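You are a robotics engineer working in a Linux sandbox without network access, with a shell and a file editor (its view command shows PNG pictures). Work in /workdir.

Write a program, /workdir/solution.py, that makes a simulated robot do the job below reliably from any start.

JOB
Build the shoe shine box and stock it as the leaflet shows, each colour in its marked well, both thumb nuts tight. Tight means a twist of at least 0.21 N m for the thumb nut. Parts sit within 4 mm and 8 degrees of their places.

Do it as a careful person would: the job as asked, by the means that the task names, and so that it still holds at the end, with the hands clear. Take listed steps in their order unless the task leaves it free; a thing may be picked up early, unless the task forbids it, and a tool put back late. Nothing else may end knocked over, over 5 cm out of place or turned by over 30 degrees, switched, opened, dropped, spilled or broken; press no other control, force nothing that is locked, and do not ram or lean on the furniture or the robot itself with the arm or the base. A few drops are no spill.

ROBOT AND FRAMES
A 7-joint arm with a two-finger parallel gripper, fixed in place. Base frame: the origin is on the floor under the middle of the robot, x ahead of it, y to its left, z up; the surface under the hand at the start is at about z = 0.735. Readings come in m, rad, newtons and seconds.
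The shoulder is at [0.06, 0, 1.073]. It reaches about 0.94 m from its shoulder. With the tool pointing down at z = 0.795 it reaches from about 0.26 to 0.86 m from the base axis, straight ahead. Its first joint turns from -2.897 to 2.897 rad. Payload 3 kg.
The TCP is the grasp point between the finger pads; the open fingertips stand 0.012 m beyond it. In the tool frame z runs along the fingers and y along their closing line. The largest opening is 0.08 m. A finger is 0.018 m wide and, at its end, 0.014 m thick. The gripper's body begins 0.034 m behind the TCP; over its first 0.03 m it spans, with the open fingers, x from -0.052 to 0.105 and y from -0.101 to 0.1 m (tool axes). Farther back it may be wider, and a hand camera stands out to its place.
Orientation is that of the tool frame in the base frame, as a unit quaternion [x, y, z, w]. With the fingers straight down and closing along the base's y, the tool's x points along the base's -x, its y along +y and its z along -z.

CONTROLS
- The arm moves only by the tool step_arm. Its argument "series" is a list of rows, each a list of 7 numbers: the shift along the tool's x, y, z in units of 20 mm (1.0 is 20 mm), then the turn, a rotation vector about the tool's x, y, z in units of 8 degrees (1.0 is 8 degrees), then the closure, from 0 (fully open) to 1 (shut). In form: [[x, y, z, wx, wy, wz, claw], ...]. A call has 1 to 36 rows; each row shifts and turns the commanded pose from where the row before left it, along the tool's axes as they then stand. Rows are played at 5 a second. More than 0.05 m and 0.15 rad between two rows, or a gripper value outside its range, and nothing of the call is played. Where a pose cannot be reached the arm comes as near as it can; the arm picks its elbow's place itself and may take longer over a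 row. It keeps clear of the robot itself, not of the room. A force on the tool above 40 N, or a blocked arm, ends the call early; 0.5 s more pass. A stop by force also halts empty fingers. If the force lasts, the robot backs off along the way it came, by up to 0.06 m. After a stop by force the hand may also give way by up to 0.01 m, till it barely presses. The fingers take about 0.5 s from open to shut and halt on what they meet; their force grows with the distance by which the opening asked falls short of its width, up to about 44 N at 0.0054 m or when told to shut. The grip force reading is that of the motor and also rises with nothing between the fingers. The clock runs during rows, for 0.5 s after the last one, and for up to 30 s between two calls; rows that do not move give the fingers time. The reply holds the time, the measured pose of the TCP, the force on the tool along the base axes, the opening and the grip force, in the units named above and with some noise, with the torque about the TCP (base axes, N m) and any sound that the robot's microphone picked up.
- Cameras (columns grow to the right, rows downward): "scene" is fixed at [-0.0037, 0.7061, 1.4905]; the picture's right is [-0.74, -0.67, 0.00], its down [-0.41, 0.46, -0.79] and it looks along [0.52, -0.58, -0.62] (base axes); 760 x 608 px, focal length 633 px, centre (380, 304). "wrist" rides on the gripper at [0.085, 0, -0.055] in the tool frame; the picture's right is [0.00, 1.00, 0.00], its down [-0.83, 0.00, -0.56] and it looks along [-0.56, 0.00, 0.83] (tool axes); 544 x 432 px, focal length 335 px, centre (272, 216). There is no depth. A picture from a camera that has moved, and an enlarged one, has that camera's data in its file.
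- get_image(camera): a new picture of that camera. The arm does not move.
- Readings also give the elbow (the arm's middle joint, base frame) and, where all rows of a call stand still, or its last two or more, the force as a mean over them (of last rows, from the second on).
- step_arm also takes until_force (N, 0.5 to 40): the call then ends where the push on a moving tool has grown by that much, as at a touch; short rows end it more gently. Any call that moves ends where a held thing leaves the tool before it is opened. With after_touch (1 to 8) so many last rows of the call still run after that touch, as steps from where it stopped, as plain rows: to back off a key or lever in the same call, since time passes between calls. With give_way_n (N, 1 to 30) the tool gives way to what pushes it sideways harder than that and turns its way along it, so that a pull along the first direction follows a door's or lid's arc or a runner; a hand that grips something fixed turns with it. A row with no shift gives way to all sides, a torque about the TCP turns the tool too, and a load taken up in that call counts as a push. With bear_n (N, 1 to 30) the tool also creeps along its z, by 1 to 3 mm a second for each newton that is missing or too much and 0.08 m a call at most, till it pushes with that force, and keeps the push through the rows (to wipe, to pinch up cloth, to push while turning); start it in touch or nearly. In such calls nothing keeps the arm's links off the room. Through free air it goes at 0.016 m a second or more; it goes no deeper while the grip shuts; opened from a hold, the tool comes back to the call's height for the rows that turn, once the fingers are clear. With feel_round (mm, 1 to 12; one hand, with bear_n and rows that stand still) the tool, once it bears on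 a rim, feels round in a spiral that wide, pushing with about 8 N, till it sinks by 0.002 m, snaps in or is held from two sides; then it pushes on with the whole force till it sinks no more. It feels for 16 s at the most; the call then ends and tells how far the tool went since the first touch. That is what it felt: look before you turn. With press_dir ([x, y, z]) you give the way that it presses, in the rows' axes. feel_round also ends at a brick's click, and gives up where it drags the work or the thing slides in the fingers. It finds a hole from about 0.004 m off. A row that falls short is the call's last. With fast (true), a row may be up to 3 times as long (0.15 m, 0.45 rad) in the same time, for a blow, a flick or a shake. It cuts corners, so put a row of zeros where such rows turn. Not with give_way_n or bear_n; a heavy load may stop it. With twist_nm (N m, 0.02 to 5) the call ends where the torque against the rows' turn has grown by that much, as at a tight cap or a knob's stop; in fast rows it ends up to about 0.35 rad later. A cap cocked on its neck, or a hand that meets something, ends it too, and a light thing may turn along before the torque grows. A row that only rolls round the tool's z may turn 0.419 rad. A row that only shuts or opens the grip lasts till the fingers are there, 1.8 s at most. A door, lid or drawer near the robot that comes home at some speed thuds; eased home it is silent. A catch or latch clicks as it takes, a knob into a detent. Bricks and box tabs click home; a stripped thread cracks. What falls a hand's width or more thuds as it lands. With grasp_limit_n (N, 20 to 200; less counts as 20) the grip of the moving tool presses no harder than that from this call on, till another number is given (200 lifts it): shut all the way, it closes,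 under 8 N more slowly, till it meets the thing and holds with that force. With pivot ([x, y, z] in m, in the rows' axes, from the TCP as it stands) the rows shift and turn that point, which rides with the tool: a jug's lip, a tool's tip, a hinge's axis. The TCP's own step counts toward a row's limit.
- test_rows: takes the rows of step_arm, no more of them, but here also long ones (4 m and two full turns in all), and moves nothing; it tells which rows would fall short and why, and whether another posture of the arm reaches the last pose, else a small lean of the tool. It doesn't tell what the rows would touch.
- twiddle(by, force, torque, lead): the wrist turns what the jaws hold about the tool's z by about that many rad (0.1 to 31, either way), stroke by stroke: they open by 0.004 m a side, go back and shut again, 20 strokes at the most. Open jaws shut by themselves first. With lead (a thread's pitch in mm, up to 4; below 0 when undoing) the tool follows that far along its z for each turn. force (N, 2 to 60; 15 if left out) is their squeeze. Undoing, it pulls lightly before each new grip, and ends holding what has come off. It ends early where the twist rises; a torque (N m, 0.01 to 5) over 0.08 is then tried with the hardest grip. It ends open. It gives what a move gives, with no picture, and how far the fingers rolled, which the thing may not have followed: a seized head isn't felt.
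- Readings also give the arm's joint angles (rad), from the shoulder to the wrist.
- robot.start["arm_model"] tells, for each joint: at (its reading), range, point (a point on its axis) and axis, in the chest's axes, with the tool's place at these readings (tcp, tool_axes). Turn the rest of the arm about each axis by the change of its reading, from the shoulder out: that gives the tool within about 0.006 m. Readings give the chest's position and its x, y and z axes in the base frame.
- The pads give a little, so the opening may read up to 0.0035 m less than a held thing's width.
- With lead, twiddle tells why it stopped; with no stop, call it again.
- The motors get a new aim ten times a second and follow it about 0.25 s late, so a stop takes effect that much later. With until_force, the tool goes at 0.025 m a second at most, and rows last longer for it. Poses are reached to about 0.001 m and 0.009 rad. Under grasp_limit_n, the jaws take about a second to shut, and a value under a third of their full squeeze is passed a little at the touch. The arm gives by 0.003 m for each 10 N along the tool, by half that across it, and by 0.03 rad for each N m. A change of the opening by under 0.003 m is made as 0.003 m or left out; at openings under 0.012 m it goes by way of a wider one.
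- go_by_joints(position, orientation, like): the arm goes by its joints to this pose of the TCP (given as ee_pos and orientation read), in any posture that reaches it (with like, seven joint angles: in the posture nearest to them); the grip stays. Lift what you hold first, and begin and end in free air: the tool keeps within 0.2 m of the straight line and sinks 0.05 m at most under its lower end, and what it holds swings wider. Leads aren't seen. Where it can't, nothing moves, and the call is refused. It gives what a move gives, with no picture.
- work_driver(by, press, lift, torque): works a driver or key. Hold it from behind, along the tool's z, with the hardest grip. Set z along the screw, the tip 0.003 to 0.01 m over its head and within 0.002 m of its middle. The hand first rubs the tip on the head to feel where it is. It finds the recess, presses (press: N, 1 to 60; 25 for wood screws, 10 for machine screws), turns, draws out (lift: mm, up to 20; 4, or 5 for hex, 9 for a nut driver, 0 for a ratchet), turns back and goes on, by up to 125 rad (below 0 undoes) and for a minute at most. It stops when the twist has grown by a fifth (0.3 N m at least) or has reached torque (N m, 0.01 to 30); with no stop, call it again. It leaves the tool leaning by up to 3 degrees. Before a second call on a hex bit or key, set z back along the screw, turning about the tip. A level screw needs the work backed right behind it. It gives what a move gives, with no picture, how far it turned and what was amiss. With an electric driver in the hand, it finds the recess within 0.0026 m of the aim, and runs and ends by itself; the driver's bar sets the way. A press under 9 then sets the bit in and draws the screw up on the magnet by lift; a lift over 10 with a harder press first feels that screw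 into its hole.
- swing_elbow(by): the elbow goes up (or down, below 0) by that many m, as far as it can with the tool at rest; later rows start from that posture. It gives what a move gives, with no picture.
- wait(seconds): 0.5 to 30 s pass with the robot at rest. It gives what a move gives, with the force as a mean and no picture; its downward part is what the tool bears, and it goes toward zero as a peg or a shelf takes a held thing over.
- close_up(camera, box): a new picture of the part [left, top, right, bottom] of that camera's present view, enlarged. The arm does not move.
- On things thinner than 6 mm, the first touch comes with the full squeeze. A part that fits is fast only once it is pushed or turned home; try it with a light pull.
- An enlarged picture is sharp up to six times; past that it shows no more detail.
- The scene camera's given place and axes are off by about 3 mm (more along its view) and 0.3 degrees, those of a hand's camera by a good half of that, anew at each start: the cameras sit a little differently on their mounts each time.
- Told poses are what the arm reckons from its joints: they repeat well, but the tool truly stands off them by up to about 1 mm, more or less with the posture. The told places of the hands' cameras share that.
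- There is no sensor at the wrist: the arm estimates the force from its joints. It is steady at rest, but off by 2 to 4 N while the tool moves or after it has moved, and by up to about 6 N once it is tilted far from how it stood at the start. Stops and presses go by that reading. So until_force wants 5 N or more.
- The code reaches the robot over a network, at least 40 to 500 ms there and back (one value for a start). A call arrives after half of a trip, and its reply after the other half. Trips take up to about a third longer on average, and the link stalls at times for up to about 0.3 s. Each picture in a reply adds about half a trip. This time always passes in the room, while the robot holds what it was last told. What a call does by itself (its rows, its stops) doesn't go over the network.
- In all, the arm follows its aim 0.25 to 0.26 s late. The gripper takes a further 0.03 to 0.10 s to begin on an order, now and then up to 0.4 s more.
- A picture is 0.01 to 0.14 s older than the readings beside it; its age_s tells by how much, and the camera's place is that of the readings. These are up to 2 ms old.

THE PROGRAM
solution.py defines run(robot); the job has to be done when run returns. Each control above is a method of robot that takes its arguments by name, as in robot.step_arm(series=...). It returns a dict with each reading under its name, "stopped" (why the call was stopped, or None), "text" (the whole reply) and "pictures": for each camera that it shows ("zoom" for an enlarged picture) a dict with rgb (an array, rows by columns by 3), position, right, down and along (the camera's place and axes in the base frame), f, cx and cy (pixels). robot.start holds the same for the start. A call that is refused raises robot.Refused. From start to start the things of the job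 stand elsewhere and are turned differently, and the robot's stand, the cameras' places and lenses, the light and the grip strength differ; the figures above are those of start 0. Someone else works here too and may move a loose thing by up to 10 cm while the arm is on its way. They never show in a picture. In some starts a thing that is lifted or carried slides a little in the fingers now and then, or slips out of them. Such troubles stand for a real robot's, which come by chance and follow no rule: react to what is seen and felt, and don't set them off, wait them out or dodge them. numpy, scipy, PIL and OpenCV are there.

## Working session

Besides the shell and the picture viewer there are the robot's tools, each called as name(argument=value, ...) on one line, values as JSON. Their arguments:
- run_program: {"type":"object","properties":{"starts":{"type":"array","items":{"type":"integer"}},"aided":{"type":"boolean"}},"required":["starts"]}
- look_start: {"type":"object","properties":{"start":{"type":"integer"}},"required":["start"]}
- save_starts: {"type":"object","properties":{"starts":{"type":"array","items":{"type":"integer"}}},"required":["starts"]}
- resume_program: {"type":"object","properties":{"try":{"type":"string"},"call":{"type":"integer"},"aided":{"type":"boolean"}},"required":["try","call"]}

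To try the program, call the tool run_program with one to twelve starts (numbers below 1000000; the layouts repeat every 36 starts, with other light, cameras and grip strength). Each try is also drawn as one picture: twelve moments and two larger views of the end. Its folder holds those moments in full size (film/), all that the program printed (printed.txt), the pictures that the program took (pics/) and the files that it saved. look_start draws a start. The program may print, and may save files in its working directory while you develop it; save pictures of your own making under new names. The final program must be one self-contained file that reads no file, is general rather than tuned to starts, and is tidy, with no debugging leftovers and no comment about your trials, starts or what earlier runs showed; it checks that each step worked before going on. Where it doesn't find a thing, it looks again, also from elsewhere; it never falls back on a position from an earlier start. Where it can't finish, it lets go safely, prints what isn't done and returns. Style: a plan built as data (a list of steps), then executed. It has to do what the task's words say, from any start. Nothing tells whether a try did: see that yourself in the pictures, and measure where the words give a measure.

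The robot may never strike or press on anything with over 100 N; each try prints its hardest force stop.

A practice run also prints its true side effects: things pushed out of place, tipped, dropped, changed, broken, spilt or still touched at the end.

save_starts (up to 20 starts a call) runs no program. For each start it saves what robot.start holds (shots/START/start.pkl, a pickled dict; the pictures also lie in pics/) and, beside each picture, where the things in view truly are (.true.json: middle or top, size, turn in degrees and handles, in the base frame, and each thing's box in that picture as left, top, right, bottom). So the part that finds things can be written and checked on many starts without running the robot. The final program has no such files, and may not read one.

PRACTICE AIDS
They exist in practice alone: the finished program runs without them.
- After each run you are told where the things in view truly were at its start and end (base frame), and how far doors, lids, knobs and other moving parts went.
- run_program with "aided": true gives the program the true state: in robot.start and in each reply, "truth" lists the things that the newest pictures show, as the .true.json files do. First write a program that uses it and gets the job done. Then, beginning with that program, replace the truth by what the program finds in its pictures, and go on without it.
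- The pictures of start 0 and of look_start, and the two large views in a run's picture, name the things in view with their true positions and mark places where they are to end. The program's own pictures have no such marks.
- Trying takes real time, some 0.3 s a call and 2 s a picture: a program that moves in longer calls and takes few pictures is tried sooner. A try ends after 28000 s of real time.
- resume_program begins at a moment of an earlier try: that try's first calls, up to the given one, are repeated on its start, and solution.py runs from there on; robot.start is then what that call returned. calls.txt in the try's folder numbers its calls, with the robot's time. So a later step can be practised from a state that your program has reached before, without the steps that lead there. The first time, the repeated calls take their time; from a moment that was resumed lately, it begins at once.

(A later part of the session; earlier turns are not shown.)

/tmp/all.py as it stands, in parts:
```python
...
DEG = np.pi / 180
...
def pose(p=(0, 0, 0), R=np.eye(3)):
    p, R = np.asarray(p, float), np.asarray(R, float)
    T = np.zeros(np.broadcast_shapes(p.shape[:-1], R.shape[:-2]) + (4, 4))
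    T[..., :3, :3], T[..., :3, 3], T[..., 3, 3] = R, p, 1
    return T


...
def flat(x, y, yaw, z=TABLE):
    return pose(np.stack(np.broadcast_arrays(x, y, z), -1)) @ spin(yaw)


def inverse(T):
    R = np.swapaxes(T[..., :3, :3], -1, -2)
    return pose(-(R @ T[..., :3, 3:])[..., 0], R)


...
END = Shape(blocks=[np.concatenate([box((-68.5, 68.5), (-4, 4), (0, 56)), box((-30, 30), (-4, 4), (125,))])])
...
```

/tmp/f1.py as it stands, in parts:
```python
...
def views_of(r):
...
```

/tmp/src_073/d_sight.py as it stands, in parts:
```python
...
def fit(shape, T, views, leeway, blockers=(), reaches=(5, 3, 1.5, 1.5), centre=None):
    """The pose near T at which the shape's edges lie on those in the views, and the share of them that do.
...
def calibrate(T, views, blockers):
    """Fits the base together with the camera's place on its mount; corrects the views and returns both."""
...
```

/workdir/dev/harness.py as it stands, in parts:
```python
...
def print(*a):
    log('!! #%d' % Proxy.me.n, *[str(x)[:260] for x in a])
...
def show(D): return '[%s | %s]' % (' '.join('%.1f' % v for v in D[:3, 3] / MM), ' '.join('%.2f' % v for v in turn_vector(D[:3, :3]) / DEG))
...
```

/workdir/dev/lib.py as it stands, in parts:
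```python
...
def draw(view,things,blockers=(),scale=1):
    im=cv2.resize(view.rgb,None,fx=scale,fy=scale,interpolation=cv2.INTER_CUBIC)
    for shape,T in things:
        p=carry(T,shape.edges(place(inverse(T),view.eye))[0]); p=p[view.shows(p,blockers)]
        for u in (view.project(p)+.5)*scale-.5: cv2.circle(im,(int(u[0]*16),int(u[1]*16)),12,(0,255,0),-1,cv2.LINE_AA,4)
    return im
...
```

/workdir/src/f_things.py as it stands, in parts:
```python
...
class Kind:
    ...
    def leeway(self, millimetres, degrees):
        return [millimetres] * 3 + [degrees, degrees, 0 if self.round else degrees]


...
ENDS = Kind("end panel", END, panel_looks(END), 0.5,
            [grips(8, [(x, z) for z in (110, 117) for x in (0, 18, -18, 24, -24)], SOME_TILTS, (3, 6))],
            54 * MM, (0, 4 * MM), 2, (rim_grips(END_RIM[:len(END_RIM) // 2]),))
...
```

run_program(starts=[214,215,216,217,218,219,220,221,222,223,224,225])

```text
start 214: the program ran to its end; ended at 1521 s after 743 calls; force stops 0; side effects: none; picture: runs/074_start214/film.png
truly, at the start (base frame, m): shine box base middle [0.399, 0.407, 0.818], turned -35.0 degrees; green end panel middle [0.019, 0.643, 0.805], turned 42.0 degrees; red side panel middle [0.184, 0.578, 0.769], turned 42.0 degrees; green end panel middle [0.137, 0.749, 0.805], turned 42.0 degrees; red side panel middle [0.214, 0.545, 0.769], turned 42.0 degrees; yellow divider middle [0.157, 0.608, 0.769], turned 42.0 degrees; foot rest middle [0.117, 0.653, 0.762], turned 42.0 degrees; black polish tin middle [0.785, 0.218, 0.753], turned 153.0 degrees; black dauber middle [0.658, 0.113, 0.787], turned 53.0 degrees; brown polish tin middle [0.463, 0.151, 0.753], turned -18.0 degrees; brown dauber middle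 [0.632, 0.187, 0.787], turned 71.0 degrees; cream polish tin middle [0.514, 0.08, 0.753], turned 82.0 degrees; cream dauber middle [0.761, 0.158, 0.787], turned -58.0 degrees; blue bottle middle [0.669, 0.346, 0.789], turned -72.0 degrees; white bottle middle [0.694, 0.006, 0.75], turned -128.0 degrees; thumb nut middle [0.55, 0.238, 0.751], turned -67.0 degrees
truly, at the end (base frame, m): shine box base middle [0.399, 0.405, 0.818], turned -34.0 degrees; green end panel middle [0.279, 0.488, 0.811], turned 56.0 degrees; red side panel middle [0.358, 0.346, 0.775], turned -35.0 degrees; green end panel middle [0.517, 0.322, 0.811], turned -125.0 degrees; red side panel middle [0.439, 0.465, 0.775], turned 146.0 degrees; yellow divider middle [0.398, 0.405, 0.775], turned 55.0 degrees; foot rest middle [0.399, 0.405, 0.883], turned -35.0 degrees; black polish tin middle [0.41, 0.354, 0.773], turned 163.0 degrees; black dauber middle [0.343, 0.392, 0.793], turned 124.0 degrees; brown polish tin middle [0.451, 0.412, 0.773], turned 22.0 degrees; brown dauber middle [0.368, 0.427, 0.793], turned -159.0 degrees; cream polish tin middle [0.471, 0.355, 0.773], turned 168.0 degrees; cream dauber middle [0.391, 0.461, 0.793], turned -48.0 degrees; blue bottle middle [0.307, 0.428, 0.795], turned -136.0 degrees; white bottle middle [0.346, 0.484, 0.795], turned 8.0 degrees; thumb nut middle [0.298, 0.474, 0.894], turned -158.0 degrees
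The box is built and stocked, and both nuts are tight.

start 215: the program ran to its end; ended at 1582 s after 814 calls; force stops 0; side effects: none; picture: runs/074_start215/film.png
truly, at the start (base frame, m): shine box base middle [0.494, 0.39, 0.818], turned -44.0 degrees; green end panel middle [0.115, 0.609, 0.805], turned 45.0 degrees; red side panel middle [0.283, 0.554, 0.769], turned 45.0 degrees; green end panel middle [0.226, 0.722, 0.805], turned 45.0 degrees; red side panel middle [0.315, 0.523, 0.769], turned 45.0 degrees; yellow divider middle [0.254, 0.583, 0.769], turned 45.0 degrees; foot rest middle [0.212, 0.625, 0.762], turned 45.0 degrees; black polish tin middle [0.729, 0.058, 0.753], turned 55.0 degrees; black dauber middle [0.628, 0.198, 0.787], turned -100.0 degrees; brown polish tin middle [0.524, 0.114, 0.745], turned 112.0 degrees; brown dauber middle [0.827, 0.008, 0.748], turned 48.0 degrees; cream polish tin middle [0.669, 0.087, 0.753], turned -137.0 degrees; cream dauber middle [0.708, 0.28, 0.787], turned -117.0 degrees; blue bottle middle [0.744, 0.321, 0.789], turned 156.0 degrees; white bottle middle [0.749, 0.15, 0.789], turned 88.0 degrees; thumb nut middle [0.92, 0.154, 0.751], turned 9.0 degrees
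truly, at the end (base frame, m): shine box base middle [0.493, 0.389, 0.818], turned -44.0 degrees; green end panel middle [0.39, 0.491, 0.811], turned 46.0 degrees; red side panel middle [0.543, 0.441, 0.775], turned 136.0 degrees; green end panel middle [0.596, 0.287, 0.811], turned -134.0 degrees; red side panel middle [0.442, 0.338, 0.775], turned -44.0 degrees; yellow divider middle [0.492, 0.389, 0.775], turned 46.0 degrees; foot rest middle [0.493, 0.389, 0.883], turned -44.0 degrees; black polish tin middle [0.496, 0.337, 0.773], turned 56.0 degrees; black dauber middle [0.436, 0.385, 0.793], turned -24.0 degrees; brown polish tin middle [0.544, 0.388, 0.773], turned 159.0 degrees; brown dauber middle [0.465, 0.416, 0.793], turned 150.0 degrees; cream polish tin middle [0.556, 0.328, 0.773], turned -46.0 degrees; blue bottle middle [0.407, 0.426, 0.795], turned 7.0 degrees; white bottle middle [0.454, 0.475, 0.795], turned 92.0 degrees; thumb nut middle [0.58, 0.304, 0.894], turned -164.0 degrees; thumb nut middle [0.405, 0.474, 0.894], turned 117.0 degrees
a thumb nut onto its stud: the yellow thumb nut has left the fingers
The box is built and stocked, and both nuts are tight.

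start 216: the program ran to its end; ended at 1455 s after 768 calls; force stops 0; side effects: none; picture: runs/074_start216/film.png
truly, at the start (base frame, m): shine box base middle [0.553, 0.07, 0.818], turned -81.0 degrees; green end panel middle [0.473, 0.499, 0.805], turned 0.0 degrees; red side panel middle [0.553, 0.342, 0.769], turned 0.0 degrees; green end panel middle [0.631, 0.5, 0.805], turned 0.0 degrees; red side panel middle [0.553, 0.297, 0.769], turned 0.0 degrees; yellow divider middle [0.552, 0.382, 0.769], turned 0.0 degrees; foot rest middle [0.552, 0.442, 0.762], turned 0.0 degrees; black polish tin middle [0.481, -0.368, 0.753], turned 7.0 degrees; black dauber middle [0.359, -0.284, 0.787], turned 125.0 degrees; brown polish tin middle [0.438, -0.172, 0.753], turned -136.0 degrees; brown dauber middle [0.622, -0.374, 0.787], turned -113.0 degrees; cream polish tin middle [0.588, -0.143, 0.753], turned -94.0 degrees; cream dauber middle [0.683, -0.379, 0.779], turned 68.0 degrees; blue bottle middle [0.616, -0.269, 0.789], turned -69.0 degrees; white bottle middle [0.372, -0.155, 0.789], turned -127.0 degrees; thumb nut middle [0.681, -0.296, 0.744], turned 151.0 degrees
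truly, at the end (base frame, m): shine box base middle [0.552, 0.07, 0.818], turned -81.0 degrees; green end panel middle [0.528, 0.213, 0.811], turned 9.0 degrees; red side panel middle [0.481, 0.058, 0.775], turned -81.0 degrees; green end panel middle [0.574, -0.073, 0.811], turned -171.0 degrees; red side panel middle [0.623, 0.081, 0.775], turned 99.0 degrees; yellow divider middle [0.552, 0.069, 0.775], turned 9.0 degrees; foot rest middle [0.552, 0.07, 0.883], turned -81.0 degrees; black polish tin middle [0.522, 0.027, 0.773], turned 19.0 degrees; black dauber middle [0.504, 0.101, 0.793], turned -151.0 degrees; brown polish tin middle [0.593, 0.038, 0.773], turned -129.0 degrees; brown dauber middle [0.546, 0.107, 0.793], turned 17.0 degrees; cream polish tin middle [0.566, -0.018, 0.773], turned 66.0 degrees; blue bottle middle [0.505, 0.15, 0.795], turned -120.0 degrees; white bottle middle [0.571, 0.162, 0.795], turned -88.0 degrees; thumb nut middle [0.572, -0.051, 0.894], turned 76.0 degrees; thumb nut middle [0.533, 0.19, 0.894], turned 117.0 degrees
a tin into its well: the black tin is not where it was
The box is built and stocked, and both nuts are tight.

start 217: the program ran to its end; ended at 2316 s after 1212 calls; force stops 0; side effects: none; picture: runs/074_start217/film.png
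truly, at the start (base frame, m): shine box base middle [0.366, 0.459, 0.818], turned -40.0 degrees; green end panel middle [0.049, 0.746, 0.805], turned 43.0 degrees; red side panel middle [0.215, 0.685, 0.769], turned 43.0 degrees; green end panel middle [0.164, 0.854, 0.805], turned 43.0 degrees; red side panel middle [0.245, 0.652, 0.769], turned 43.0 degrees; yellow divider middle [0.187, 0.714, 0.769], turned 43.0 degrees; foot rest middle [0.146, 0.758, 0.762], turned 43.0 degrees; black polish tin middle [0.579, 0.084, 0.753], turned 29.0 degrees; black dauber middle [0.713, 0.146, 0.779], turned -135.0 degrees; brown polish tin middle [0.529, 0.206, 0.753], turned 140.0 degrees; brown dauber middle [0.537, 0.33, 0.787], turned -168.0 degrees; cream polish tin middle [0.431, 0.183, 0.75], turned 46.0 degrees; cream dauber middle [0.785, 0.171, 0.746], turned -135.0 degrees; blue bottle middle [0.658, 0.197, 0.789], turned 62.0 degrees; white bottle middle [0.727, 0.439, 0.75], turned -47.0 degrees; thumb nut middle [0.571, 0.27, 0.751], turned -68.0 degrees
truly, at the end (base frame, m): shine box base middle [0.364, 0.459, 0.818], turned -40.0 degrees; green end panel middle [0.476, 0.367, 0.811], turned -130.0 degrees; red side panel middle [0.318, 0.404, 0.775], turned -40.0 degrees; green end panel middle [0.253, 0.552, 0.811], turned -130.0 degrees; red side panel middle [0.41, 0.515, 0.775], turned 140.0 degrees; yellow divider middle [0.364, 0.46, 0.775], turned 50.0 degrees; foot rest middle [0.364, 0.46, 0.883], turned -40.0 degrees; black polish tin middle [0.37, 0.407, 0.773], turned 48.0 degrees; black dauber middle [0.309, 0.451, 0.793], turned -70.0 degrees; brown polish tin middle [0.417, 0.463, 0.773], turned 175.0 degrees; brown dauber middle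 [0.335, 0.484, 0.793], turned -73.0 degrees; cream polish tin middle [0.433, 0.404, 0.773], turned 108.0 degrees; cream dauber middle [0.362, 0.515, 0.793], turned 160.0 degrees; blue bottle middle [0.276, 0.489, 0.795], turned 22.0 degrees; white bottle middle [0.319, 0.542, 0.795], turned 86.0 degrees; thumb nut middle [0.458, 0.381, 0.894], turned -129.0 degrees
a tin into its well: the black tin has left the fingers
a dauber into its well: the cream dauber does not sit right
the near side panel, cleats inward: the red side panel has left the fingers
The box is built and stocked, and both nuts are tight.

start 218: the program ran to its end; ended at 1525 s after 776 calls; force stops 0; side effects: none; picture: runs/074_start218/film.png
truly, at the start (base frame, m): shine box base middle [0.507, 0.344, 0.818], turned -45.0 degrees; green end panel middle [0.134, 0.621, 0.805], turned 48.0 degrees; red side panel middle [0.304, 0.572, 0.769], turned 48.0 degrees; green end panel middle [0.241, 0.737, 0.805], turned 48.0 degrees; red side panel middle [0.373, 0.511, 0.761], turned -133.0 degrees; yellow divider middle [0.275, 0.6, 0.769], turned 48.0 degrees; foot rest middle [0.231, 0.64, 0.762], turned 48.0 degrees; black polish tin middle [0.851, 0.073, 0.752], turned 33.0 degrees; black dauber middle [0.757, 0.221, 0.787], turned 27.0 degrees; brown polish tin middle [0.801, 0.26, 0.753], turned 179.0 degrees; brown dauber middle [0.631, 0.193, 0.787], turned -145.0 degrees; cream polish tin middle [0.623, 0.042, 0.753], turned 65.0 degrees; cream dauber middle [0.869, 0.132, 0.787], turned 123.0 degrees; blue bottle middle [0.705, 0.109, 0.789], turned -21.0 degrees; white bottle middle [0.727, -0.017, 0.789], turned 83.0 degrees; thumb nut middle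 [0.772, 0.118, 0.751], turned 67.0 degrees
truly, at the end (base frame, m): shine box base middle [0.505, 0.343, 0.818], turned -46.0 degrees; green end panel middle [0.606, 0.239, 0.811], turned 44.0 degrees; red side panel middle [0.556, 0.394, 0.775], turned 134.0 degrees; green end panel middle [0.404, 0.448, 0.811], turned 44.0 degrees; red side panel middle [0.453, 0.293, 0.775], turned -46.0 degrees; yellow divider middle [0.505, 0.344, 0.775], turned 44.0 degrees; foot rest middle [0.505, 0.344, 0.883], turned -46.0 degrees; black polish tin middle [0.507, 0.292, 0.773], turned 50.0 degrees; black dauber middle [0.449, 0.341, 0.793], turned 86.0 degrees; brown polish tin middle [0.557, 0.342, 0.773], turned -136.0 degrees; brown dauber middle [0.479, 0.371, 0.793], turned 4.0 degrees; cream polish tin middle [0.567, 0.281, 0.773], turned 154.0 degrees; blue bottle middle [0.419, 0.382, 0.795], turned -82.0 degrees; white bottle middle [0.468, 0.43, 0.795], turned 97.0 degrees; thumb nut middle [0.59, 0.256, 0.894], turned -39.0 degrees; thumb nut middle [0.42, 0.431, 0.894], turned 1.0 degrees
The box is built and stocked, and both nuts are tight.

start 219: the program ran to its end; ended at 1507 s after 815 calls; force stops 0; side effects: none; picture: runs/074_start219/film.png
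truly, at the start (base frame, m): shine box base middle [0.509, 0.385, 0.818], turned -42.0 degrees; green end panel middle [0.153, 0.633, 0.805], turned 43.0 degrees; red side panel middle [0.318, 0.57, 0.769], turned 43.0 degrees; green end panel middle [0.27, 0.74, 0.805], turned 43.0 degrees; red side panel middle [0.349, 0.537, 0.769], turned 43.0 degrees; yellow divider middle [0.291, 0.6, 0.769], turned 43.0 degrees; foot rest middle [0.251, 0.644, 0.762], turned 43.0 degrees; black polish tin middle [0.798, 0.052, 0.753], turned 132.0 degrees; black dauber middle [0.732, 0.286, 0.787], turned 88.0 degrees; brown polish tin middle [0.592, 0.063, 0.753], turned 73.0 degrees; brown dauber middle [0.863, 0.087, 0.779], turned 66.0 degrees; cream polish tin middle [0.682, 0.079, 0.753], turned -166.0 degrees; cream dauber middle [0.87, 0.144, 0.787], turned -164.0 degrees; blue bottle middle [0.568, 0.153, 0.789], turned 102.0 degrees; white bottle middle [0.825, 0.194, 0.789], turned -55.0 degrees; thumb nut middle [0.665, 0.232, 0.751], turned -143.0 degrees
truly, at the end (base frame, m): shine box base middle [0.509, 0.383, 0.818], turned -42.0 degrees; green end panel middle [0.401, 0.48, 0.811], turned 48.0 degrees; red side panel middle [0.461, 0.329, 0.775], turned -42.0 degrees; green end panel middle [0.617, 0.286, 0.811], turned -132.0 degrees; red side panel middle [0.557, 0.437, 0.775], turned 138.0 degrees; yellow divider middle [0.509, 0.383, 0.775], turned 48.0 degrees; foot rest middle [0.509, 0.383, 0.883], turned -42.0 degrees; black polish tin middle [0.513, 0.331, 0.773], turned 137.0 degrees; black dauber middle [0.452, 0.377, 0.793], turned 137.0 degrees; brown polish tin middle [0.561, 0.384, 0.773], turned 166.0 degrees; brown dauber middle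 [0.481, 0.408, 0.793], turned 159.0 degrees; cream polish tin middle [0.574, 0.325, 0.773], turned -72.0 degrees; cream dauber middle [0.509, 0.439, 0.793], turned 64.0 degrees; blue bottle middle [0.421, 0.416, 0.795], turned 45.0 degrees; white bottle middle [0.467, 0.467, 0.795], turned -157.0 degrees; thumb nut middle [0.6, 0.301, 0.894], turned 12.0 degrees
the divider between the cleats: the yellow divider has left the fingers
The box is built and stocked, and both nuts are tight.

start 220: the program ran to its end; ended at 1939 s after 816 calls; force stops 0; side effects: none; picture: runs/074_start220/film.png
truly, at the start (base frame, m): shine box base middle [0.501, 0.527, 0.818], turned -49.0 degrees; green end panel middle [0.115, 0.736, 0.805], turned 47.0 degrees; red side panel middle [0.285, 0.686, 0.769], turned 47.0 degrees; green end panel middle [0.223, 0.851, 0.805], turned 47.0 degrees; red side panel middle [0.318, 0.655, 0.769], turned 47.0 degrees; yellow divider middle [0.256, 0.713, 0.769], turned 47.0 degrees; foot rest middle [0.212, 0.754, 0.762], turned 47.0 degrees; black polish tin middle [0.628, 0.296, 0.753], turned 94.0 degrees; black dauber middle [0.647, 0.233, 0.787], turned -102.0 degrees; brown polish tin middle [0.539, 0.171, 0.753], turned 97.0 degrees; brown dauber middle [0.71, 0.455, 0.779], turned -168.0 degrees; cream polish tin middle [0.61, 0.131, 0.753], turned -50.0 degrees; cream dauber middle [0.794, 0.286, 0.787], turned -21.0 degrees; blue bottle middle [0.772, 0.35, 0.789], turned -38.0 degrees; white bottle middle [0.533, 0.289, 0.75], turned -140.0 degrees; thumb nut middle [0.897, 0.263, 0.743], turned -6.0 degrees
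truly, at the end (base frame, m): shine box base middle [0.499, 0.526, 0.818], turned -49.0 degrees; green end panel middle [0.404, 0.636, 0.811], turned 41.0 degrees; red side panel middle [0.445, 0.479, 0.775], turned -49.0 degrees; green end panel middle [0.593, 0.416, 0.811], turned 41.0 degrees; red side panel middle [0.554, 0.574, 0.775], turned 131.0 degrees; yellow divider middle [0.5, 0.526, 0.775], turned 41.0 degrees; foot rest middle [0.499, 0.526, 0.883], turned -49.0 degrees; black polish tin middle [0.496, 0.473, 0.773], turned -15.0 degrees; black dauber middle [0.442, 0.527, 0.793], turned -46.0 degrees; brown polish tin middle [0.551, 0.521, 0.773], turned 138.0 degrees; brown dauber middle [0.475, 0.555, 0.793], turned -83.0 degrees; cream polish tin middle [0.556, 0.46, 0.773], turned 5.0 degrees; cream dauber middle [0.506, 0.582, 0.793], turned -175.0 degrees; blue bottle middle [0.416, 0.571, 0.795], turned -27.0 degrees; white bottle middle [0.467, 0.616, 0.795], turned 164.0 degrees; thumb nut middle [0.579, 0.434, 0.894], turned 66.0 degrees
The box is built and stocked, and both nuts are tight.

start 221: the program ran to its end; ended at 1514 s after 750 calls; force stops 0; side effects: none; picture: runs/074_start221/film.png
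truly, at the start (base frame, m): shine box base middle [0.391, 0.341, 0.818], turned -53.0 degrees; green end panel middle [0.03, 0.579, 0.805], turned 45.0 degrees; red side panel middle [0.198, 0.523, 0.769], turned 45.0 degrees; green end panel middle [0.142, 0.691, 0.805], turned 45.0 degrees; red side panel middle [0.23, 0.491, 0.769], turned 45.0 degrees; yellow divider middle [0.17, 0.552, 0.769], turned 45.0 degrees; foot rest middle [0.127, 0.594, 0.762], turned 45.0 degrees; black polish tin middle [0.696, 0.007, 0.753], turned 1.0 degrees; black dauber middle [0.636, -0.072, 0.779], turned 81.0 degrees; brown polish tin middle [0.601, 0.045, 0.753], turned 45.0 degrees; brown dauber middle [0.759, 0.199, 0.779], turned 31.0 degrees; cream polish tin middle [0.583, -0.035, 0.753], turned 124.0 degrees; cream dauber middle [0.751, 0.045, 0.779], turned -169.0 degrees; blue bottle middle [0.578, 0.105, 0.789], turned 112.0 degrees; white bottle middle [0.745, 0.112, 0.789], turned -78.0 degrees; thumb nut middle [0.596, 0.228, 0.751], turned -105.0 degrees
truly, at the end (base frame, m): shine box base middle [0.389, 0.341, 0.818], turned -54.0 degrees; green end panel middle [0.474, 0.224, 0.811], turned 36.0 degrees; red side panel middle [0.33, 0.298, 0.775], turned -54.0 degrees; green end panel middle [0.303, 0.457, 0.811], turned 36.0 degrees; red side panel middle [0.446, 0.384, 0.775], turned 126.0 degrees; yellow divider middle [0.389, 0.341, 0.775], turned 36.0 degrees; foot rest middle [0.388, 0.342, 0.883], turned -54.0 degrees; black polish tin middle [0.383, 0.29, 0.773], turned -53.0 degrees; black dauber middle [0.332, 0.347, 0.793], turned 147.0 degrees; brown polish tin middle [0.439, 0.332, 0.773], turned 125.0 degrees; brown dauber middle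 [0.366, 0.371, 0.793], turned 143.0 degrees; cream polish tin middle [0.441, 0.27, 0.773], turned 101.0 degrees; cream dauber middle [0.4, 0.397, 0.793], turned -163.0 degrees; blue bottle middle [0.31, 0.391, 0.795], turned 134.0 degrees; white bottle middle [0.364, 0.432, 0.795], turned -86.0 degrees; thumb nut middle [0.316, 0.439, 0.894], turned 6.0 degrees
The box is built and stocked, and both nuts are tight.

start 222: the program ran to its end; ended at 1688 s after 909 calls; force stops 0; side effects: none; picture: runs/074_start222/film.png
truly, at the start (base frame, m): shine box base middle [0.422, 0.37, 0.818], turned -43.0 degrees; green end panel middle [0.047, 0.6, 0.805], turned 47.0 degrees; red side panel middle [0.216, 0.549, 0.769], turned 47.0 degrees; green end panel middle [0.155, 0.715, 0.805], turned 47.0 degrees; red side panel middle [0.249, 0.518, 0.769], turned 47.0 degrees; yellow divider middle [0.187, 0.577, 0.769], turned 47.0 degrees; foot rest middle [0.143, 0.618, 0.762], turned 47.0 degrees; black polish tin middle [0.607, 0.038, 0.753], turned 56.0 degrees; black dauber middle [0.683, -0.03, 0.779], turned 173.0 degrees; brown polish tin middle [0.484, 0.14, 0.753], turned -145.0 degrees; brown dauber middle [0.656, 0.314, 0.787], turned 8.0 degrees; cream polish tin middle [0.536, 0.188, 0.753], turned -109.0 degrees; cream dauber middle [0.8, 0.234, 0.779], turned -5.0 degrees; blue bottle middle [0.727, 0.26, 0.789], turned 133.0 degrees; white bottle middle [0.877, 0.217, 0.75], turned 137.0 degrees; thumb nut middle [0.677, 0.119, 0.751], turned -51.0 degrees
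truly, at the end (base frame, m): shine box base middle [0.421, 0.369, 0.818], turned -44.0 degrees; green end panel middle [0.316, 0.468, 0.811], turned 47.0 degrees; red side panel middle [0.371, 0.317, 0.775], turned -44.0 degrees; green end panel middle [0.526, 0.269, 0.811], turned -134.0 degrees; red side panel middle [0.471, 0.421, 0.775], turned 136.0 degrees; yellow divider middle [0.421, 0.369, 0.775], turned 46.0 degrees; foot rest middle [0.422, 0.369, 0.883], turned -44.0 degrees; black polish tin middle [0.424, 0.315, 0.773], turned 87.0 degrees; black dauber middle [0.365, 0.364, 0.793], turned -110.0 degrees; brown polish tin middle [0.473, 0.37, 0.773], turned -129.0 degrees; brown dauber middle [0.395, 0.395, 0.793], turned 115.0 degrees; cream polish tin middle [0.485, 0.309, 0.773], turned -4.0 degrees; cream dauber middle [0.423, 0.426, 0.793], turned -11.0 degrees; blue bottle middle [0.334, 0.406, 0.795], turned -53.0 degrees; white bottle middle [0.381, 0.455, 0.795], turned -145.0 degrees; thumb nut middle [0.51, 0.285, 0.894], turned -125.0 degrees
a bottle into its well: the cream dauber has left the fingers
a bottle into its well: the blue bottle has left the fingers
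The box is built and stocked, and both nuts are tight.

start 223: the program ran to its end; ended at 1491 s after 796 calls; force stops 0; side effects: none; picture: runs/074_start223/film.png
truly, at the start (base frame, m): shine box base middle [0.492, 0.359, 0.818], turned -32.0 degrees; green end panel middle [0.13, 0.627, 0.805], turned 41.0 degrees; red side panel middle [0.294, 0.56, 0.769], turned 41.0 degrees; green end panel middle [0.249, 0.731, 0.805], turned 41.0 degrees; red side panel middle [0.324, 0.526, 0.769], turned 41.0 degrees; yellow divider middle [0.268, 0.59, 0.769], turned 41.0 degrees; foot rest middle [0.228, 0.635, 0.762], turned 41.0 degrees; black polish tin middle [0.781, 0.007, 0.752], turned 172.0 degrees; black dauber middle [0.677, 0.196, 0.787], turned 143.0 degrees; brown polish tin middle [0.684, -0.045, 0.753], turned 66.0 degrees; brown dauber middle [0.902, 0.171, 0.787], turned 26.0 degrees; cream polish tin middle [0.619, 0.034, 0.753], turned -176.0 degrees; cream dauber middle [0.572, 0.091, 0.787], turned -120.0 degrees; blue bottle middle [0.718, 0.274, 0.789], turned -179.0 degrees; white bottle middle [0.811, 0.206, 0.789], turned -9.0 degrees; thumb nut middle [0.858, 0.119, 0.751], turned -29.0 degrees
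truly, at the end (base frame, m): shine box base middle [0.492, 0.357, 0.818], turned -32.0 degrees; green end panel middle [0.369, 0.435, 0.811], turned 58.0 degrees; red side panel middle [0.454, 0.296, 0.775], turned -32.0 degrees; green end panel middle [0.615, 0.28, 0.811], turned -122.0 degrees; red side panel middle [0.531, 0.418, 0.775], turned 148.0 degrees; yellow divider middle [0.492, 0.357, 0.775], turned 58.0 degrees; foot rest middle [0.492, 0.357, 0.883], turned -32.0 degrees; black polish tin middle [0.505, 0.306, 0.773], turned -128.0 degrees; black dauber middle [0.437, 0.342, 0.793], turned -144.0 degrees; brown polish tin middle [0.542, 0.367, 0.773], turned 139.0 degrees; brown dauber middle [0.46, 0.378, 0.793], turned -141.0 degrees; cream polish tin middle [0.566, 0.312, 0.773], turned -72.0 degrees; blue bottle middle [0.399, 0.375, 0.795], turned 119.0 degrees; white bottle middle [0.436, 0.434, 0.795], turned -102.0 degrees; thumb nut middle [0.595, 0.292, 0.894], turned -90.0 degrees; thumb nut middle [0.389, 0.422, 0.894], turned -77.0 degrees
The box is built and stocked, and both nuts are tight.

start 224: the program ran to its end; ended at 1463 s after 753 calls; force stops 0; side effects: none; picture: runs/074_start224/film.png
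truly, at the start (base frame, m): shine box base middle [0.365, 0.465, 0.818], turned -45.0 degrees; green end panel middle [0.031, 0.714, 0.805], turned 44.0 degrees; red side panel middle [0.198, 0.656, 0.769], turned 44.0 degrees; green end panel middle [0.144, 0.824, 0.805], turned 44.0 degrees; red side panel middle [0.229, 0.623, 0.769], turned 44.0 degrees; yellow divider middle [0.17, 0.684, 0.769], turned 44.0 degrees; foot rest middle [0.128, 0.727, 0.762], turned 44.0 degrees; black polish tin middle [0.627, 0.06, 0.751], turned 158.0 degrees; black dauber middle [0.81, 0.261, 0.787], turned 100.0 degrees; brown polish tin middle [0.513, 0.153, 0.753], turned 174.0 degrees; brown dauber middle [0.752, 0.212, 0.787], turned -15.0 degrees; cream polish tin middle [0.565, 0.23, 0.753], turned 136.0 degrees; cream dauber middle [0.525, 0.34, 0.779], turned -101.0 degrees; blue bottle middle [0.481, 0.263, 0.789], turned -172.0 degrees; white bottle middle [0.742, 0.342, 0.789], turned 79.0 degrees; thumb nut middle [0.583, 0.401, 0.744], turned -45.0 degrees
truly, at the end (base frame, m): shine box base middle [0.363, 0.465, 0.818], turned -46.0 degrees; green end panel middle [0.465, 0.361, 0.811], turned 45.0 degrees; red side panel middle [0.311, 0.415, 0.775], turned -46.0 degrees; green end panel middle [0.261, 0.568, 0.811], turned -136.0 degrees; red side panel middle [0.414, 0.516, 0.775], turned 134.0 degrees; yellow divider middle [0.363, 0.465, 0.775], turned 44.0 degrees; foot rest middle [0.363, 0.465, 0.883], turned -46.0 degrees; black polish tin middle [0.365, 0.412, 0.773], turned -116.0 degrees; black dauber middle [0.307, 0.462, 0.793], turned 174.0 degrees; brown polish tin middle [0.416, 0.463, 0.773], turned -171.0 degrees; brown dauber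 middle [0.337, 0.492, 0.793], turned 105.0 degrees; cream polish tin middle [0.425, 0.402, 0.773], turned -73.0 degrees; cream dauber middle [0.367, 0.522, 0.793], turned -102.0 degrees; blue bottle middle [0.278, 0.505, 0.795], turned -158.0 degrees; white bottle middle [0.327, 0.552, 0.795], turned 63.0 degrees; thumb nut middle [0.278, 0.552, 0.894], turned 60.0 degrees
The box is built and stocked, and both nuts are tight.

start 225: the program ran to its end; ended at 1284 s after 621 calls; force stops 0; side effects: none; picture: runs/074_start225/film.png
truly, at the start (base frame, m): shine box base middle [0.448, 0.391, 0.818], turned -54.0 degrees; green end panel middle [0.112, 0.674, 0.805], turned 41.0 degrees; red side panel middle [0.275, 0.606, 0.769], turned 41.0 degrees; green end panel middle [0.232, 0.778, 0.805], turned 41.0 degrees; red side panel middle [0.304, 0.572, 0.769], turned 41.0 degrees; yellow divider middle [0.249, 0.637, 0.769], turned 41.0 degrees; foot rest middle [0.21, 0.682, 0.762], turned 41.0 degrees; black polish tin middle [0.66, -0.012, 0.753], turned -81.0 degrees; black dauber middle [0.874, 0.232, 0.779], turned -168.0 degrees; brown polish tin middle [0.552, 0.148, 0.753], turned -45.0 degrees; brown dauber middle [0.782, 0.201, 0.787], turned 50.0 degrees; cream polish tin middle [0.591, 0.233, 0.753], turned -131.0 degrees; cream dauber middle [0.579, 0.039, 0.779], turned 140.0 degrees; blue bottle middle [0.712, 0.327, 0.789], turned -48.0 degrees; white bottle middle [0.853, 0.17, 0.789], turned 37.0 degrees; thumb nut middle [0.602, 0.105, 0.751], turned 127.0 degrees
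truly, at the end (base frame, m): shine box base middle [0.448, 0.391, 0.818], turned -54.0 degrees; green end panel middle [0.121, 0.687, 0.806], turned 41.0 degrees; red side panel middle [0.39, 0.349, 0.775], turned -54.0 degrees; green end panel middle [0.235, 0.78, 0.805], turned 41.0 degrees; red side panel middle [0.507, 0.434, 0.775], turned 126.0 degrees; yellow divider middle [0.449, 0.391, 0.775], turned 36.0 degrees; foot rest middle [0.21, 0.682, 0.762], turned 41.0 degrees; black polish tin middle [0.442, 0.34, 0.773], turned -62.0 degrees; black dauber middle [0.392, 0.397, 0.793], turned -117.0 degrees; brown polish tin middle [0.5, 0.381, 0.773], turned 21.0 degrees; brown dauber middle [0.426, 0.422, 0.793], turned 160.0 degrees; cream polish tin middle [0.5, 0.321, 0.773], turned 25.0 degrees; cream dauber middle [0.46, 0.447, 0.793], turned 144.0 degrees; blue bottle middle [0.369, 0.442, 0.795], turned -42.0 degrees; white bottle middle [0.424, 0.483, 0.795], turned 149.0 degrees; thumb nut middle [0.602, 0.105, 0.751], turned 127.0 degrees
an end panel into its slots: the green end panel has left the fingers
an end panel into its slots: the green end panel is not where it was
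an end panel into its slots: the green end panel is not where it was
an end panel into its slots: the green end panel is not where it was
an end panel into its slots: the green end panel is not where it was
an end panel into its slots: the green end panel is not where it was
an end panel into its slots: the green end panel is not where it was
an end panel into its slots: the green end panel is not where it was
Not done: an end panel into its slots; an end panel into its slots; checking the walls; the foot rest onto the studs; a thumb nut onto its stud; a thumb nut tight; a thumb nut onto its stud; a thumb nut tight; the first nut still tight; the hand clear
```

View /workdir/runs/074_start225/film.png

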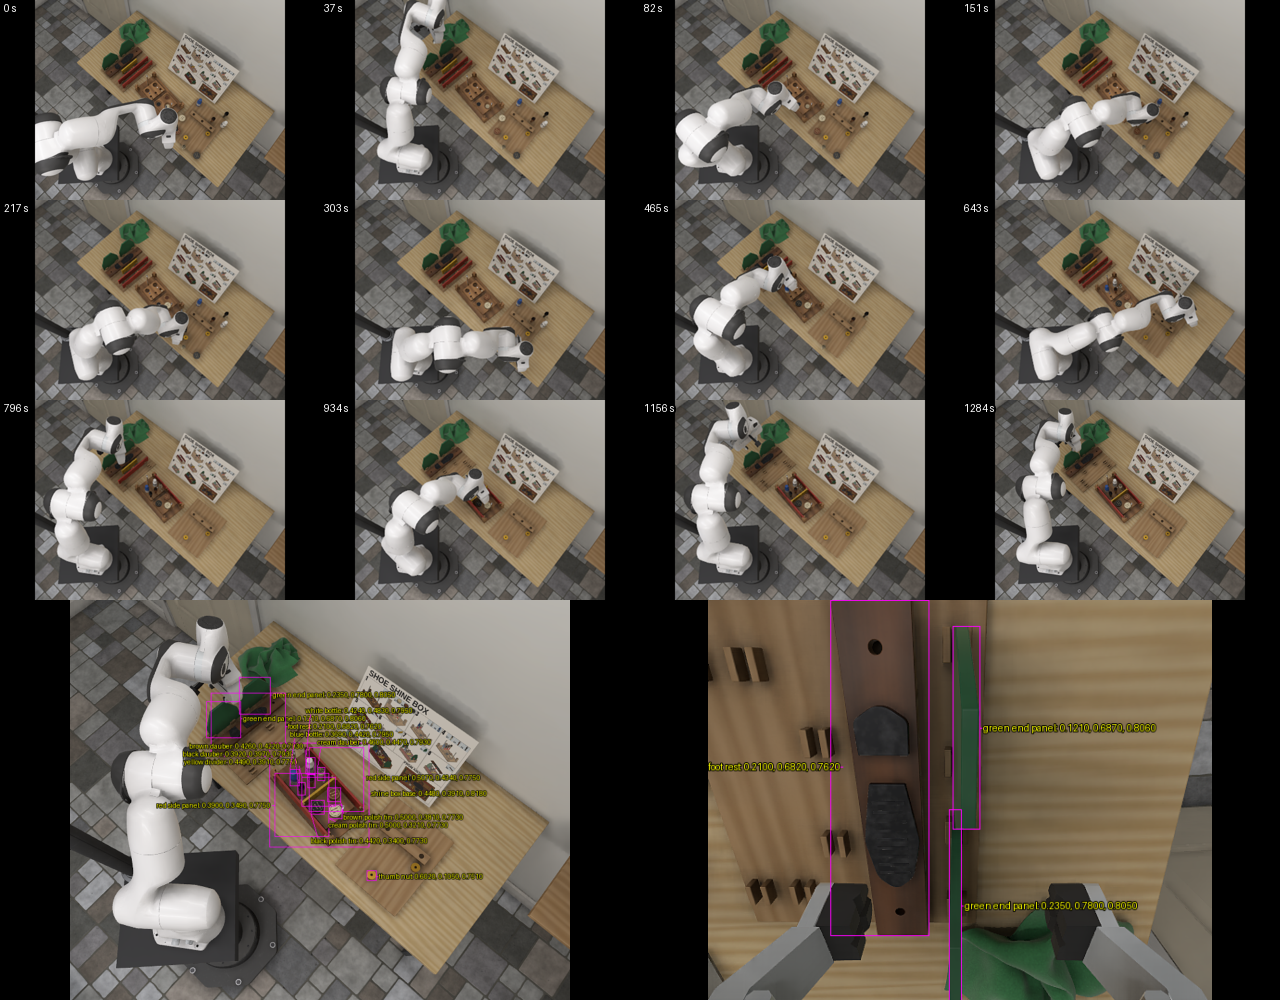

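```bash
cd /workdir && cp solution.py /tmp/final_b.py && cat /tmp/f1.py && ls runs/074_start225/pics | tail -60 | tr '\n' ' ' && tail -130 runs/074_start225/calls.txt | tr '\n' ';' | cut -c1-3500
```

```text
import sys,json; sys.path.insert(0,'/workdir/dev')
from lib import *
class FakeArm: pass
def views_of(r):
    d=rundir(r); out={}
    st=pickle.load(open('/workdir/shots/0/start.pkl','rb')) if False else None
    for f in sorted(glob.glob(d+'/pics/*.png')):
        if 'scene' in f: continue
        p=json.load(open(f[:-4]+'.json')); p['rgb']=cv2.imread(f)[...,::-1].copy()
        lens=pose([0.085,0,-0.055],Rotation.from_matrix(np.transpose([[0,1,0],[-.83,0,-.56],[-.56,0,.83]])).as_matrix())
        v=View(p,camera_pose(p)@inverse(lens),0.02,lens); v.n=int(os.path.basename(f).split('_')[0]); out[v.n]=v
    return out
if __name__=='__main__':
    V=views_of('063_166'); ns=sorted(V)
    B=flat(0.442,0.387,-49*DEG)
    C=[V[n] for n in ns[1:17]]
    f,m=calibrate(B,C,[]); print(f.quality,show(f.pose),show(m))
    for v in V.values():
        if v not in C: v.pose=v.pose@m
    B=f.pose
    pickle.dump((B,m),open('/tmp/f1.pkl','wb'))
    for n in ns:
        if n in (432,435,438,479,482,485,507,508,511,527,530,533,540,543,546,565,568,586,589,592,631,666,701,719):
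            bl=[(SIDE,B@flat(0,75.1*MM,np.pi,14*MM)),(SIDE,B@flat(0,-75.1*MM,0,14*MM))]
            a=fit(BASE,B,[V[n]],[2,2,2,.1,.1,.5],bl,(3,2,1.2)); b=fit(BASE,B,[V[n]],[5,5,1,.1,.1,2],bl,(8,5,3,2,1.2))
            print(n,'q%.2f n%d'%a[1:],show(inverse(B)@a.pose),'q%.2f'%b.quality,show(inverse(B)@b.pose))
    for ns_ in ([527],[530,533],[540,543]):
        seat=B@flat(0,0,np.pi/2,14*MM)
        a=fit(DIVIDER,seat,[V[n] for n in ns_],DIVIDERS.leeway(3,5),[(BASE,B)]+bl,(4,2.5,1.5,1.5)); print(ns_,a[1:],show(inverse(seat)@a.pose))
565_wrist.json 565_wrist.png 568_wrist.json 568_wrist.png 571_zoom.json 571_zoom.png 574_zoom.json 574_zoom.png 578_zoom.json 578_zoom.png 585_wrist.json 585_wrist.png 588_wrist.json 588_wrist.png 591_zoom.json 591_zoom.png 594_zoom.json 594_zoom.png 598_zoom.json 598_zoom.png 604_wrist.json 604_wrist.png 607_wrist.json 607_wrist.png 610_zoom.json 610_zoom.png 614_zoom.json 614_zoom.png 618_zoom.json 618_zoom.png 624_wrist.json 624_wrist.png 627_wrist.json 627_wrist.png 630_zoom.json 630_zoom.png 633_zoom.json 633_zoom.png 637_zoom.json 637_zoom.png 643_wrist.json 643_wrist.png 647_wrist.json 647_wrist.png 650_zoom.json 650_zoom.png 653_zoom.json 653_zoom.png 657_zoom.json 657_zoom.png 663_wrist.json 663_wrist.png 666_wrist.json 666_wrist.png 669_zoom.json 669_zoom.png 672_zoom.json 672_zoom.png 676_zoom.json 676_zoom.png 492 1030.7 s go_by_joints;493 1032.3 s wait;494 1032.9 s get_image;495 1036.0 s go_by_joints;496 1037.5 s wait;497 1038.1 s close_up;498 1042.0 s go_by_joints;499 1043.5 s wait;500 1044.2 s close_up;501 1047.8 s step_arm;502 1051.3 s go_by_joints;503 1052.9 s wait;504 1053.4 s close_up;505 1055.3 s step_arm;506 1056.9 s step_arm;507 1058.5 s wait;508 1061.7 s go_by_joints;509 1063.3 s wait;510 1063.8 s get_image;511 1067.7 s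 go_by_joints;512 1069.2 s wait;513 1069.7 s get_image;514 1072.9 s go_by_joints;515 1074.4 s wait;516 1074.9 s close_up;517 1078.9 s go_by_joints;518 1080.5 s wait;519 1081.1 s close_up;520 1084.3 s step_arm;521 1087.8 s go_by_joints;522 1089.4 s wait;523 1090.0 s close_up;524 1092.0 s step_arm;525 1093.5 s step_arm;526 1095.0 s wait;527 1098.4 s go_by_joints;528 1099.9 s wait;529 1100.5 s get_image;530 1104.3 s go_by_joints;531 1105.9 s wait;532 1106.5 s get_image;533 1110.5 s go_by_joints;534 1112.0 s wait;535 1112.5 s close_up;536 1117.2 s go_by_joints;537 1118.8 s wait;538 1119.5 s close_up;539 1123.0 s step_arm;540 1126.3 s go_by_joints;541 1127.8 s wait;542 1128.5 s close_up;543 1130.5 s step_arm;544 1131.9 s step_arm;545 1133.4 s wait;546 1136.7 s go_by_joints;547 1138.3 s wait;548 1138.8 s get_image;549 1142.6 s go_by_joints;550 1144.1 s wait;551 1144.8 s get_image;552 1148.6 s go_by_joints;553 1150.2 s wait;554 1150.9 s close_up;555 1155.6 s go_by_joints;556 1157.1 s wait;557 1157.6 s close_up;558 1160.9 s step_arm;559 1164.4 s go_by_joints;560 1166.0 s wait;561 1166.6 s close_up;562 1168.4 s step_arm;563 1169.9 s step_arm;564 1171.5 s wait;565 1174.8 s go_by_joints;566 1176.3 s wait;567 1176.9 s get_image;568 1180.6 s go_by_joints;569 1182.2 s wait;570 1182.9 s get_image;571 1186.2 s go_by_joints;572 1187.8 s wait;573 1188.4 s close_up;574 1192.4 s go_by_joints;575 1194.0 s wait;576 1194.6 s close_up;577 1198.2 s step_arm;578 1201.6 s go_by_joints;579 1203.2 s wait;580 1203.7 s close_up;581 1205.4 s step_arm;582 1207.0 s step_arm;583 1208.6 s wait;584 1212.0 s go_by_joints;585 1213.5 s wait;586 1214.0 s get_image;587 1217.7 s go_by_joints;588 1219.2 s wait;589 1219.8 s get_image;590 1223.7 s go_by_joints;591 1225.3 s wait;592 1225.9 s close_up;593 1230.5 s go_by_joints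;594 1232.1 s wait;595 1232.7 s close_up;596 1236.2 s step_arm;597 1239.6 s go_by_joints;598 1241.2 s wait;599 1241.7 s close_up;600 1243.5 s step_arm;601 1244.9 s step_arm;602 1246.4 s wait;603 1249.7 s go_by_joints;604 1251.3 s wait;605 1252.0 s get_image;606 1255.7 s go_by_joints;607 1257.3 s wait;608 1257.8 s get_image;609 1261.0 s go_by_joints;610 1262.6 s wait;611 1263.3 s close_up;612 1267.2 s go_by_joints;613 1268.8 s wait;614 1269.5 s close_up;615 1272.8 s step_arm;616 1276.1 s go_by_joints;617 1277.7 s wait;618 1278.3 s close_up;619 1280.3 s step_arm;620 1281.8 s step_arm;621 1283.3 s wait;
```

```bash
cd /workdir && export OMP_NUM_THREADS=1 OPENBLAS_NUM_THREADS=1 && sed -n 80,160p src/d_sight.py && cat > /tmp/h1.py <<'E'
import sys; sys.path.insert(0,'/tmp')
from f1 import *
V=views_of('074_225'); ns=sorted(V)
C=[V[n] for n in ns[1:17]]
f,m=calibrate(flat(0.448,0.391,-54*DEG),C,[]); print(f.quality,show(f.pose),show(m))
for v in V.values():
    if v not in C: v.pose=v.pose@m
print(ns[-45:])
pickle.dump(m,open('/tmp/h1.pkl','wb'))
T=flat(0.121,0.687,41*DEG,0.008)
ims=[]
for n in (585,588,591,594,598,614,618):
    a=fit(END,T,[V[n]],ENDS.leeway(3,5),[],(4,2.5,1.5,1.5)); print(n,a[1:],show(inverse(T)@a.pose))
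    ims.append(cv2.resize(draw(V[n],[(END,a.pose)]),(544,432)))
cv2.imwrite('/tmp/a.jpg',np.vstack([np.hstack(ims[:3]),np.hstack([ims[3],ims[4],ims[6]])])[...,::-1])
E
python /tmp/h1.py
```

```text
    change = np.linalg.norm(np.where(printed[:, None, None], ridge, slope), axis=2)
    before, here, after = change[:, :-2], change[:, 1:-1], change[:, 2:]
    peak = (here > before) & (here >= after) & view.frames(track[:, 3:-3], 0)
    offsets = (steps[3:-3] + peak * 0.5 * (before - after) / np.minimum(before - 2 * here + after, -1e-6)) * stride
    contrast = (here / (4 + 0.06 * colours[:, 3:-3].mean(2))) ** 2
    return Marks(points, across, pixel, offsets, peak * contrast / (1 + contrast))


def agree(marks, slopes, leeway, start, reach):
    """The step that lays the edges on their marks, held towards start by the leeway of each of its values."""
    step = np.zeros(len(leeway))
    noise = np.hypot(0.6 * marks.pixel, 0.2 * MM)
    for share in (0.5, 0.35, 0.25, 0.18, 0.12, 0.12):
        spread = np.maximum(share * reach, 1.3 * noise)
        miss = marks.offsets - (slopes @ step)[:, None]
        belief = marks.strengths * np.exp(-0.5 * (miss / spread[:, None]) ** 2)
        belief = belief ** 2 / ((belief ** 2).sum(1, keepdims=True) + 0.05)
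        weighted = slopes / (spread ** 2)[:, None]
        step = np.linalg.solve(weighted.T @ (slopes * belief.sum(1)[:, None]) + np.diag(leeway ** -2.0),
                               weighted.T @ (belief * marks.offsets).sum(1) + start / leeway ** 2)
    miss = (marks.offsets - (slopes @ step)[:, None]) / (1.6 * noise[:, None])
    return step, (marks.strengths * np.exp(-0.5 * miss ** 2)).max(1)


def slopes_of(marks, T):
    """How far each edge point moves across its edge as the frame T is nudged."""
    return np.hstack([marks.across @ T[:3, :3], np.cross(marks.points - T[:3, 3], marks.across) @ T[:3, :3]])


def step_between(A, B):
    D = inverse(A) @ B
    return np.concatenate([D[:3, 3], turn_vector(D[:3, :3])])


def joined(marks):
    return Marks(*(np.concatenate(part) for part in zip(*marks)))


class Fit(namedtuple("Fit", "pose quality count")):
    """A pose, the share of its edge points that the pictures show, and their number."""

    @property
    def weight(self):
        return self.quality * self.count / (self.count + 60)


def fit(shape, T, views, leeway, blockers=(), reaches=(5, 3, 1.5, 1.5), centre=None):
    """The pose near T at which the shape's edges lie on those in the views, and the share of them that do.

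    The leeway is in millimetres and degrees, along and about the axes of the centre, a frame that is fixed to the shape.
    """
    leeway, centre = np.array(leeway) * np.repeat([MM, DEG], 3) + 1e-7, pose(shape.middle) if centre is None else centre
    first = T = T @ centre
    for reach in reaches:
        marks = joined(edge_marks(view, shape, T @ inverse(centre), blockers, reach * MM) for view in views)
        step, matches = agree(marks, slopes_of(marks, T), leeway, step_between(T, first), reach * MM)
        T = nudged(T, step)
    return Fit(T @ inverse(centre), matches.sum() / (len(matches) + 3), len(matches))


def best_fit(shape, starts, views, leeway, blockers=(), centre=None):
    """The best of the fits from many starting poses."""
    rough = sorted((fit(shape, T, views, leeway, (), (5, 3), centre) for T in starts), key=lambda f: -f.weight)
    kept = leaders(carry(np.array([f.pose for f in rough]), shape.corners), -np.arange(len(rough), dtype=float), MM, 5)
    return max((fit(shape, rough[i].pose, views, leeway, blockers, (3, 2, 1.5, 1), centre) for i in kept), key=lambda f: f.weight)


def calibrate(T, views, blockers):
    """Fits the base together with the camera's place on its mount; corrects the views and returns both."""
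    leeway = np.array([20, 20, 0.5, 0.02, 0.02, 10, 3, 3, 3, 0.3, 0.3, 0.3]) * np.tile(np.repeat([MM, DEG], 3), 2)
    first, mount = T, pose()
    for reach in np.array([8, 5, 3, 2, 1.5, 1.5]) * MM:
        marks = [edge_marks(view, BASE, T, blockers, reach) for view in views]
        slopes = np.concatenate([np.hstack([slopes_of(m, T), -slopes_of(m, view.pose)]) for m, view in zip(marks, views)])
        start = np.concatenate([step_between(T, first), step_between(mount, pose())])
        step, matches = agree(joined(marks), slopes, leeway, start, reach)
        T, mount = nudged(T, step[:6]), nudged(mount, step[6:])
        for view in views:
            view.pose = nudged(view.pose, step[6:])
    return Fit(T, matches.mean(), len(matches)), mount
0.6385994849536981 [449.5 391.9 735.8 | 0.07 0.01 -53.76] [0.9 0.9 -2.3 | 0.18 -0.02 -0.10]
[508, 511, 514, 517, 520, 525, 527, 532, 539, 542, 545, 548, 552, 555, 559, 565, 568, 571, 574, 578, 585, 588, 591, 594, 598, 604, 607, 610, 614, 618, 624, 627, 630, 633, 637, 643, 647, 650, 653, 657, 663, 666, 669, 672, 676]
585 (np.float64(0.2859556234618321), 154) [7.3 1.6 -1.5 | 3.07 -2.80 -5.94]
588 (np.float64(0.0785958715522826), 57) [-6.3 -4.3 -0.5 | -2.43 3.59 2.50]
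591 (np.float64(0.06412912389602493), 104) [2.6 1.9 0.3 | 2.23 -1.71 0.73]
594 (np.float64(0.13726139433896534), 49) [-1.0 3.5 0.4 | 1.14 0.32 1.12]
598 (np.float64(0.2920717217511268), 119) [0.6 -3.1 0.2 | -0.61 0.49 3.90]
614 (np.float64(0.14583011567385482), 40) [-0.8 1.8 0.0 | 1.63 0.36 -2.02]
618 (np.float64(0.30977090599072027), 119) [2.5 -6.1 -0.0 | -0.78 -0.57 3.53]
```

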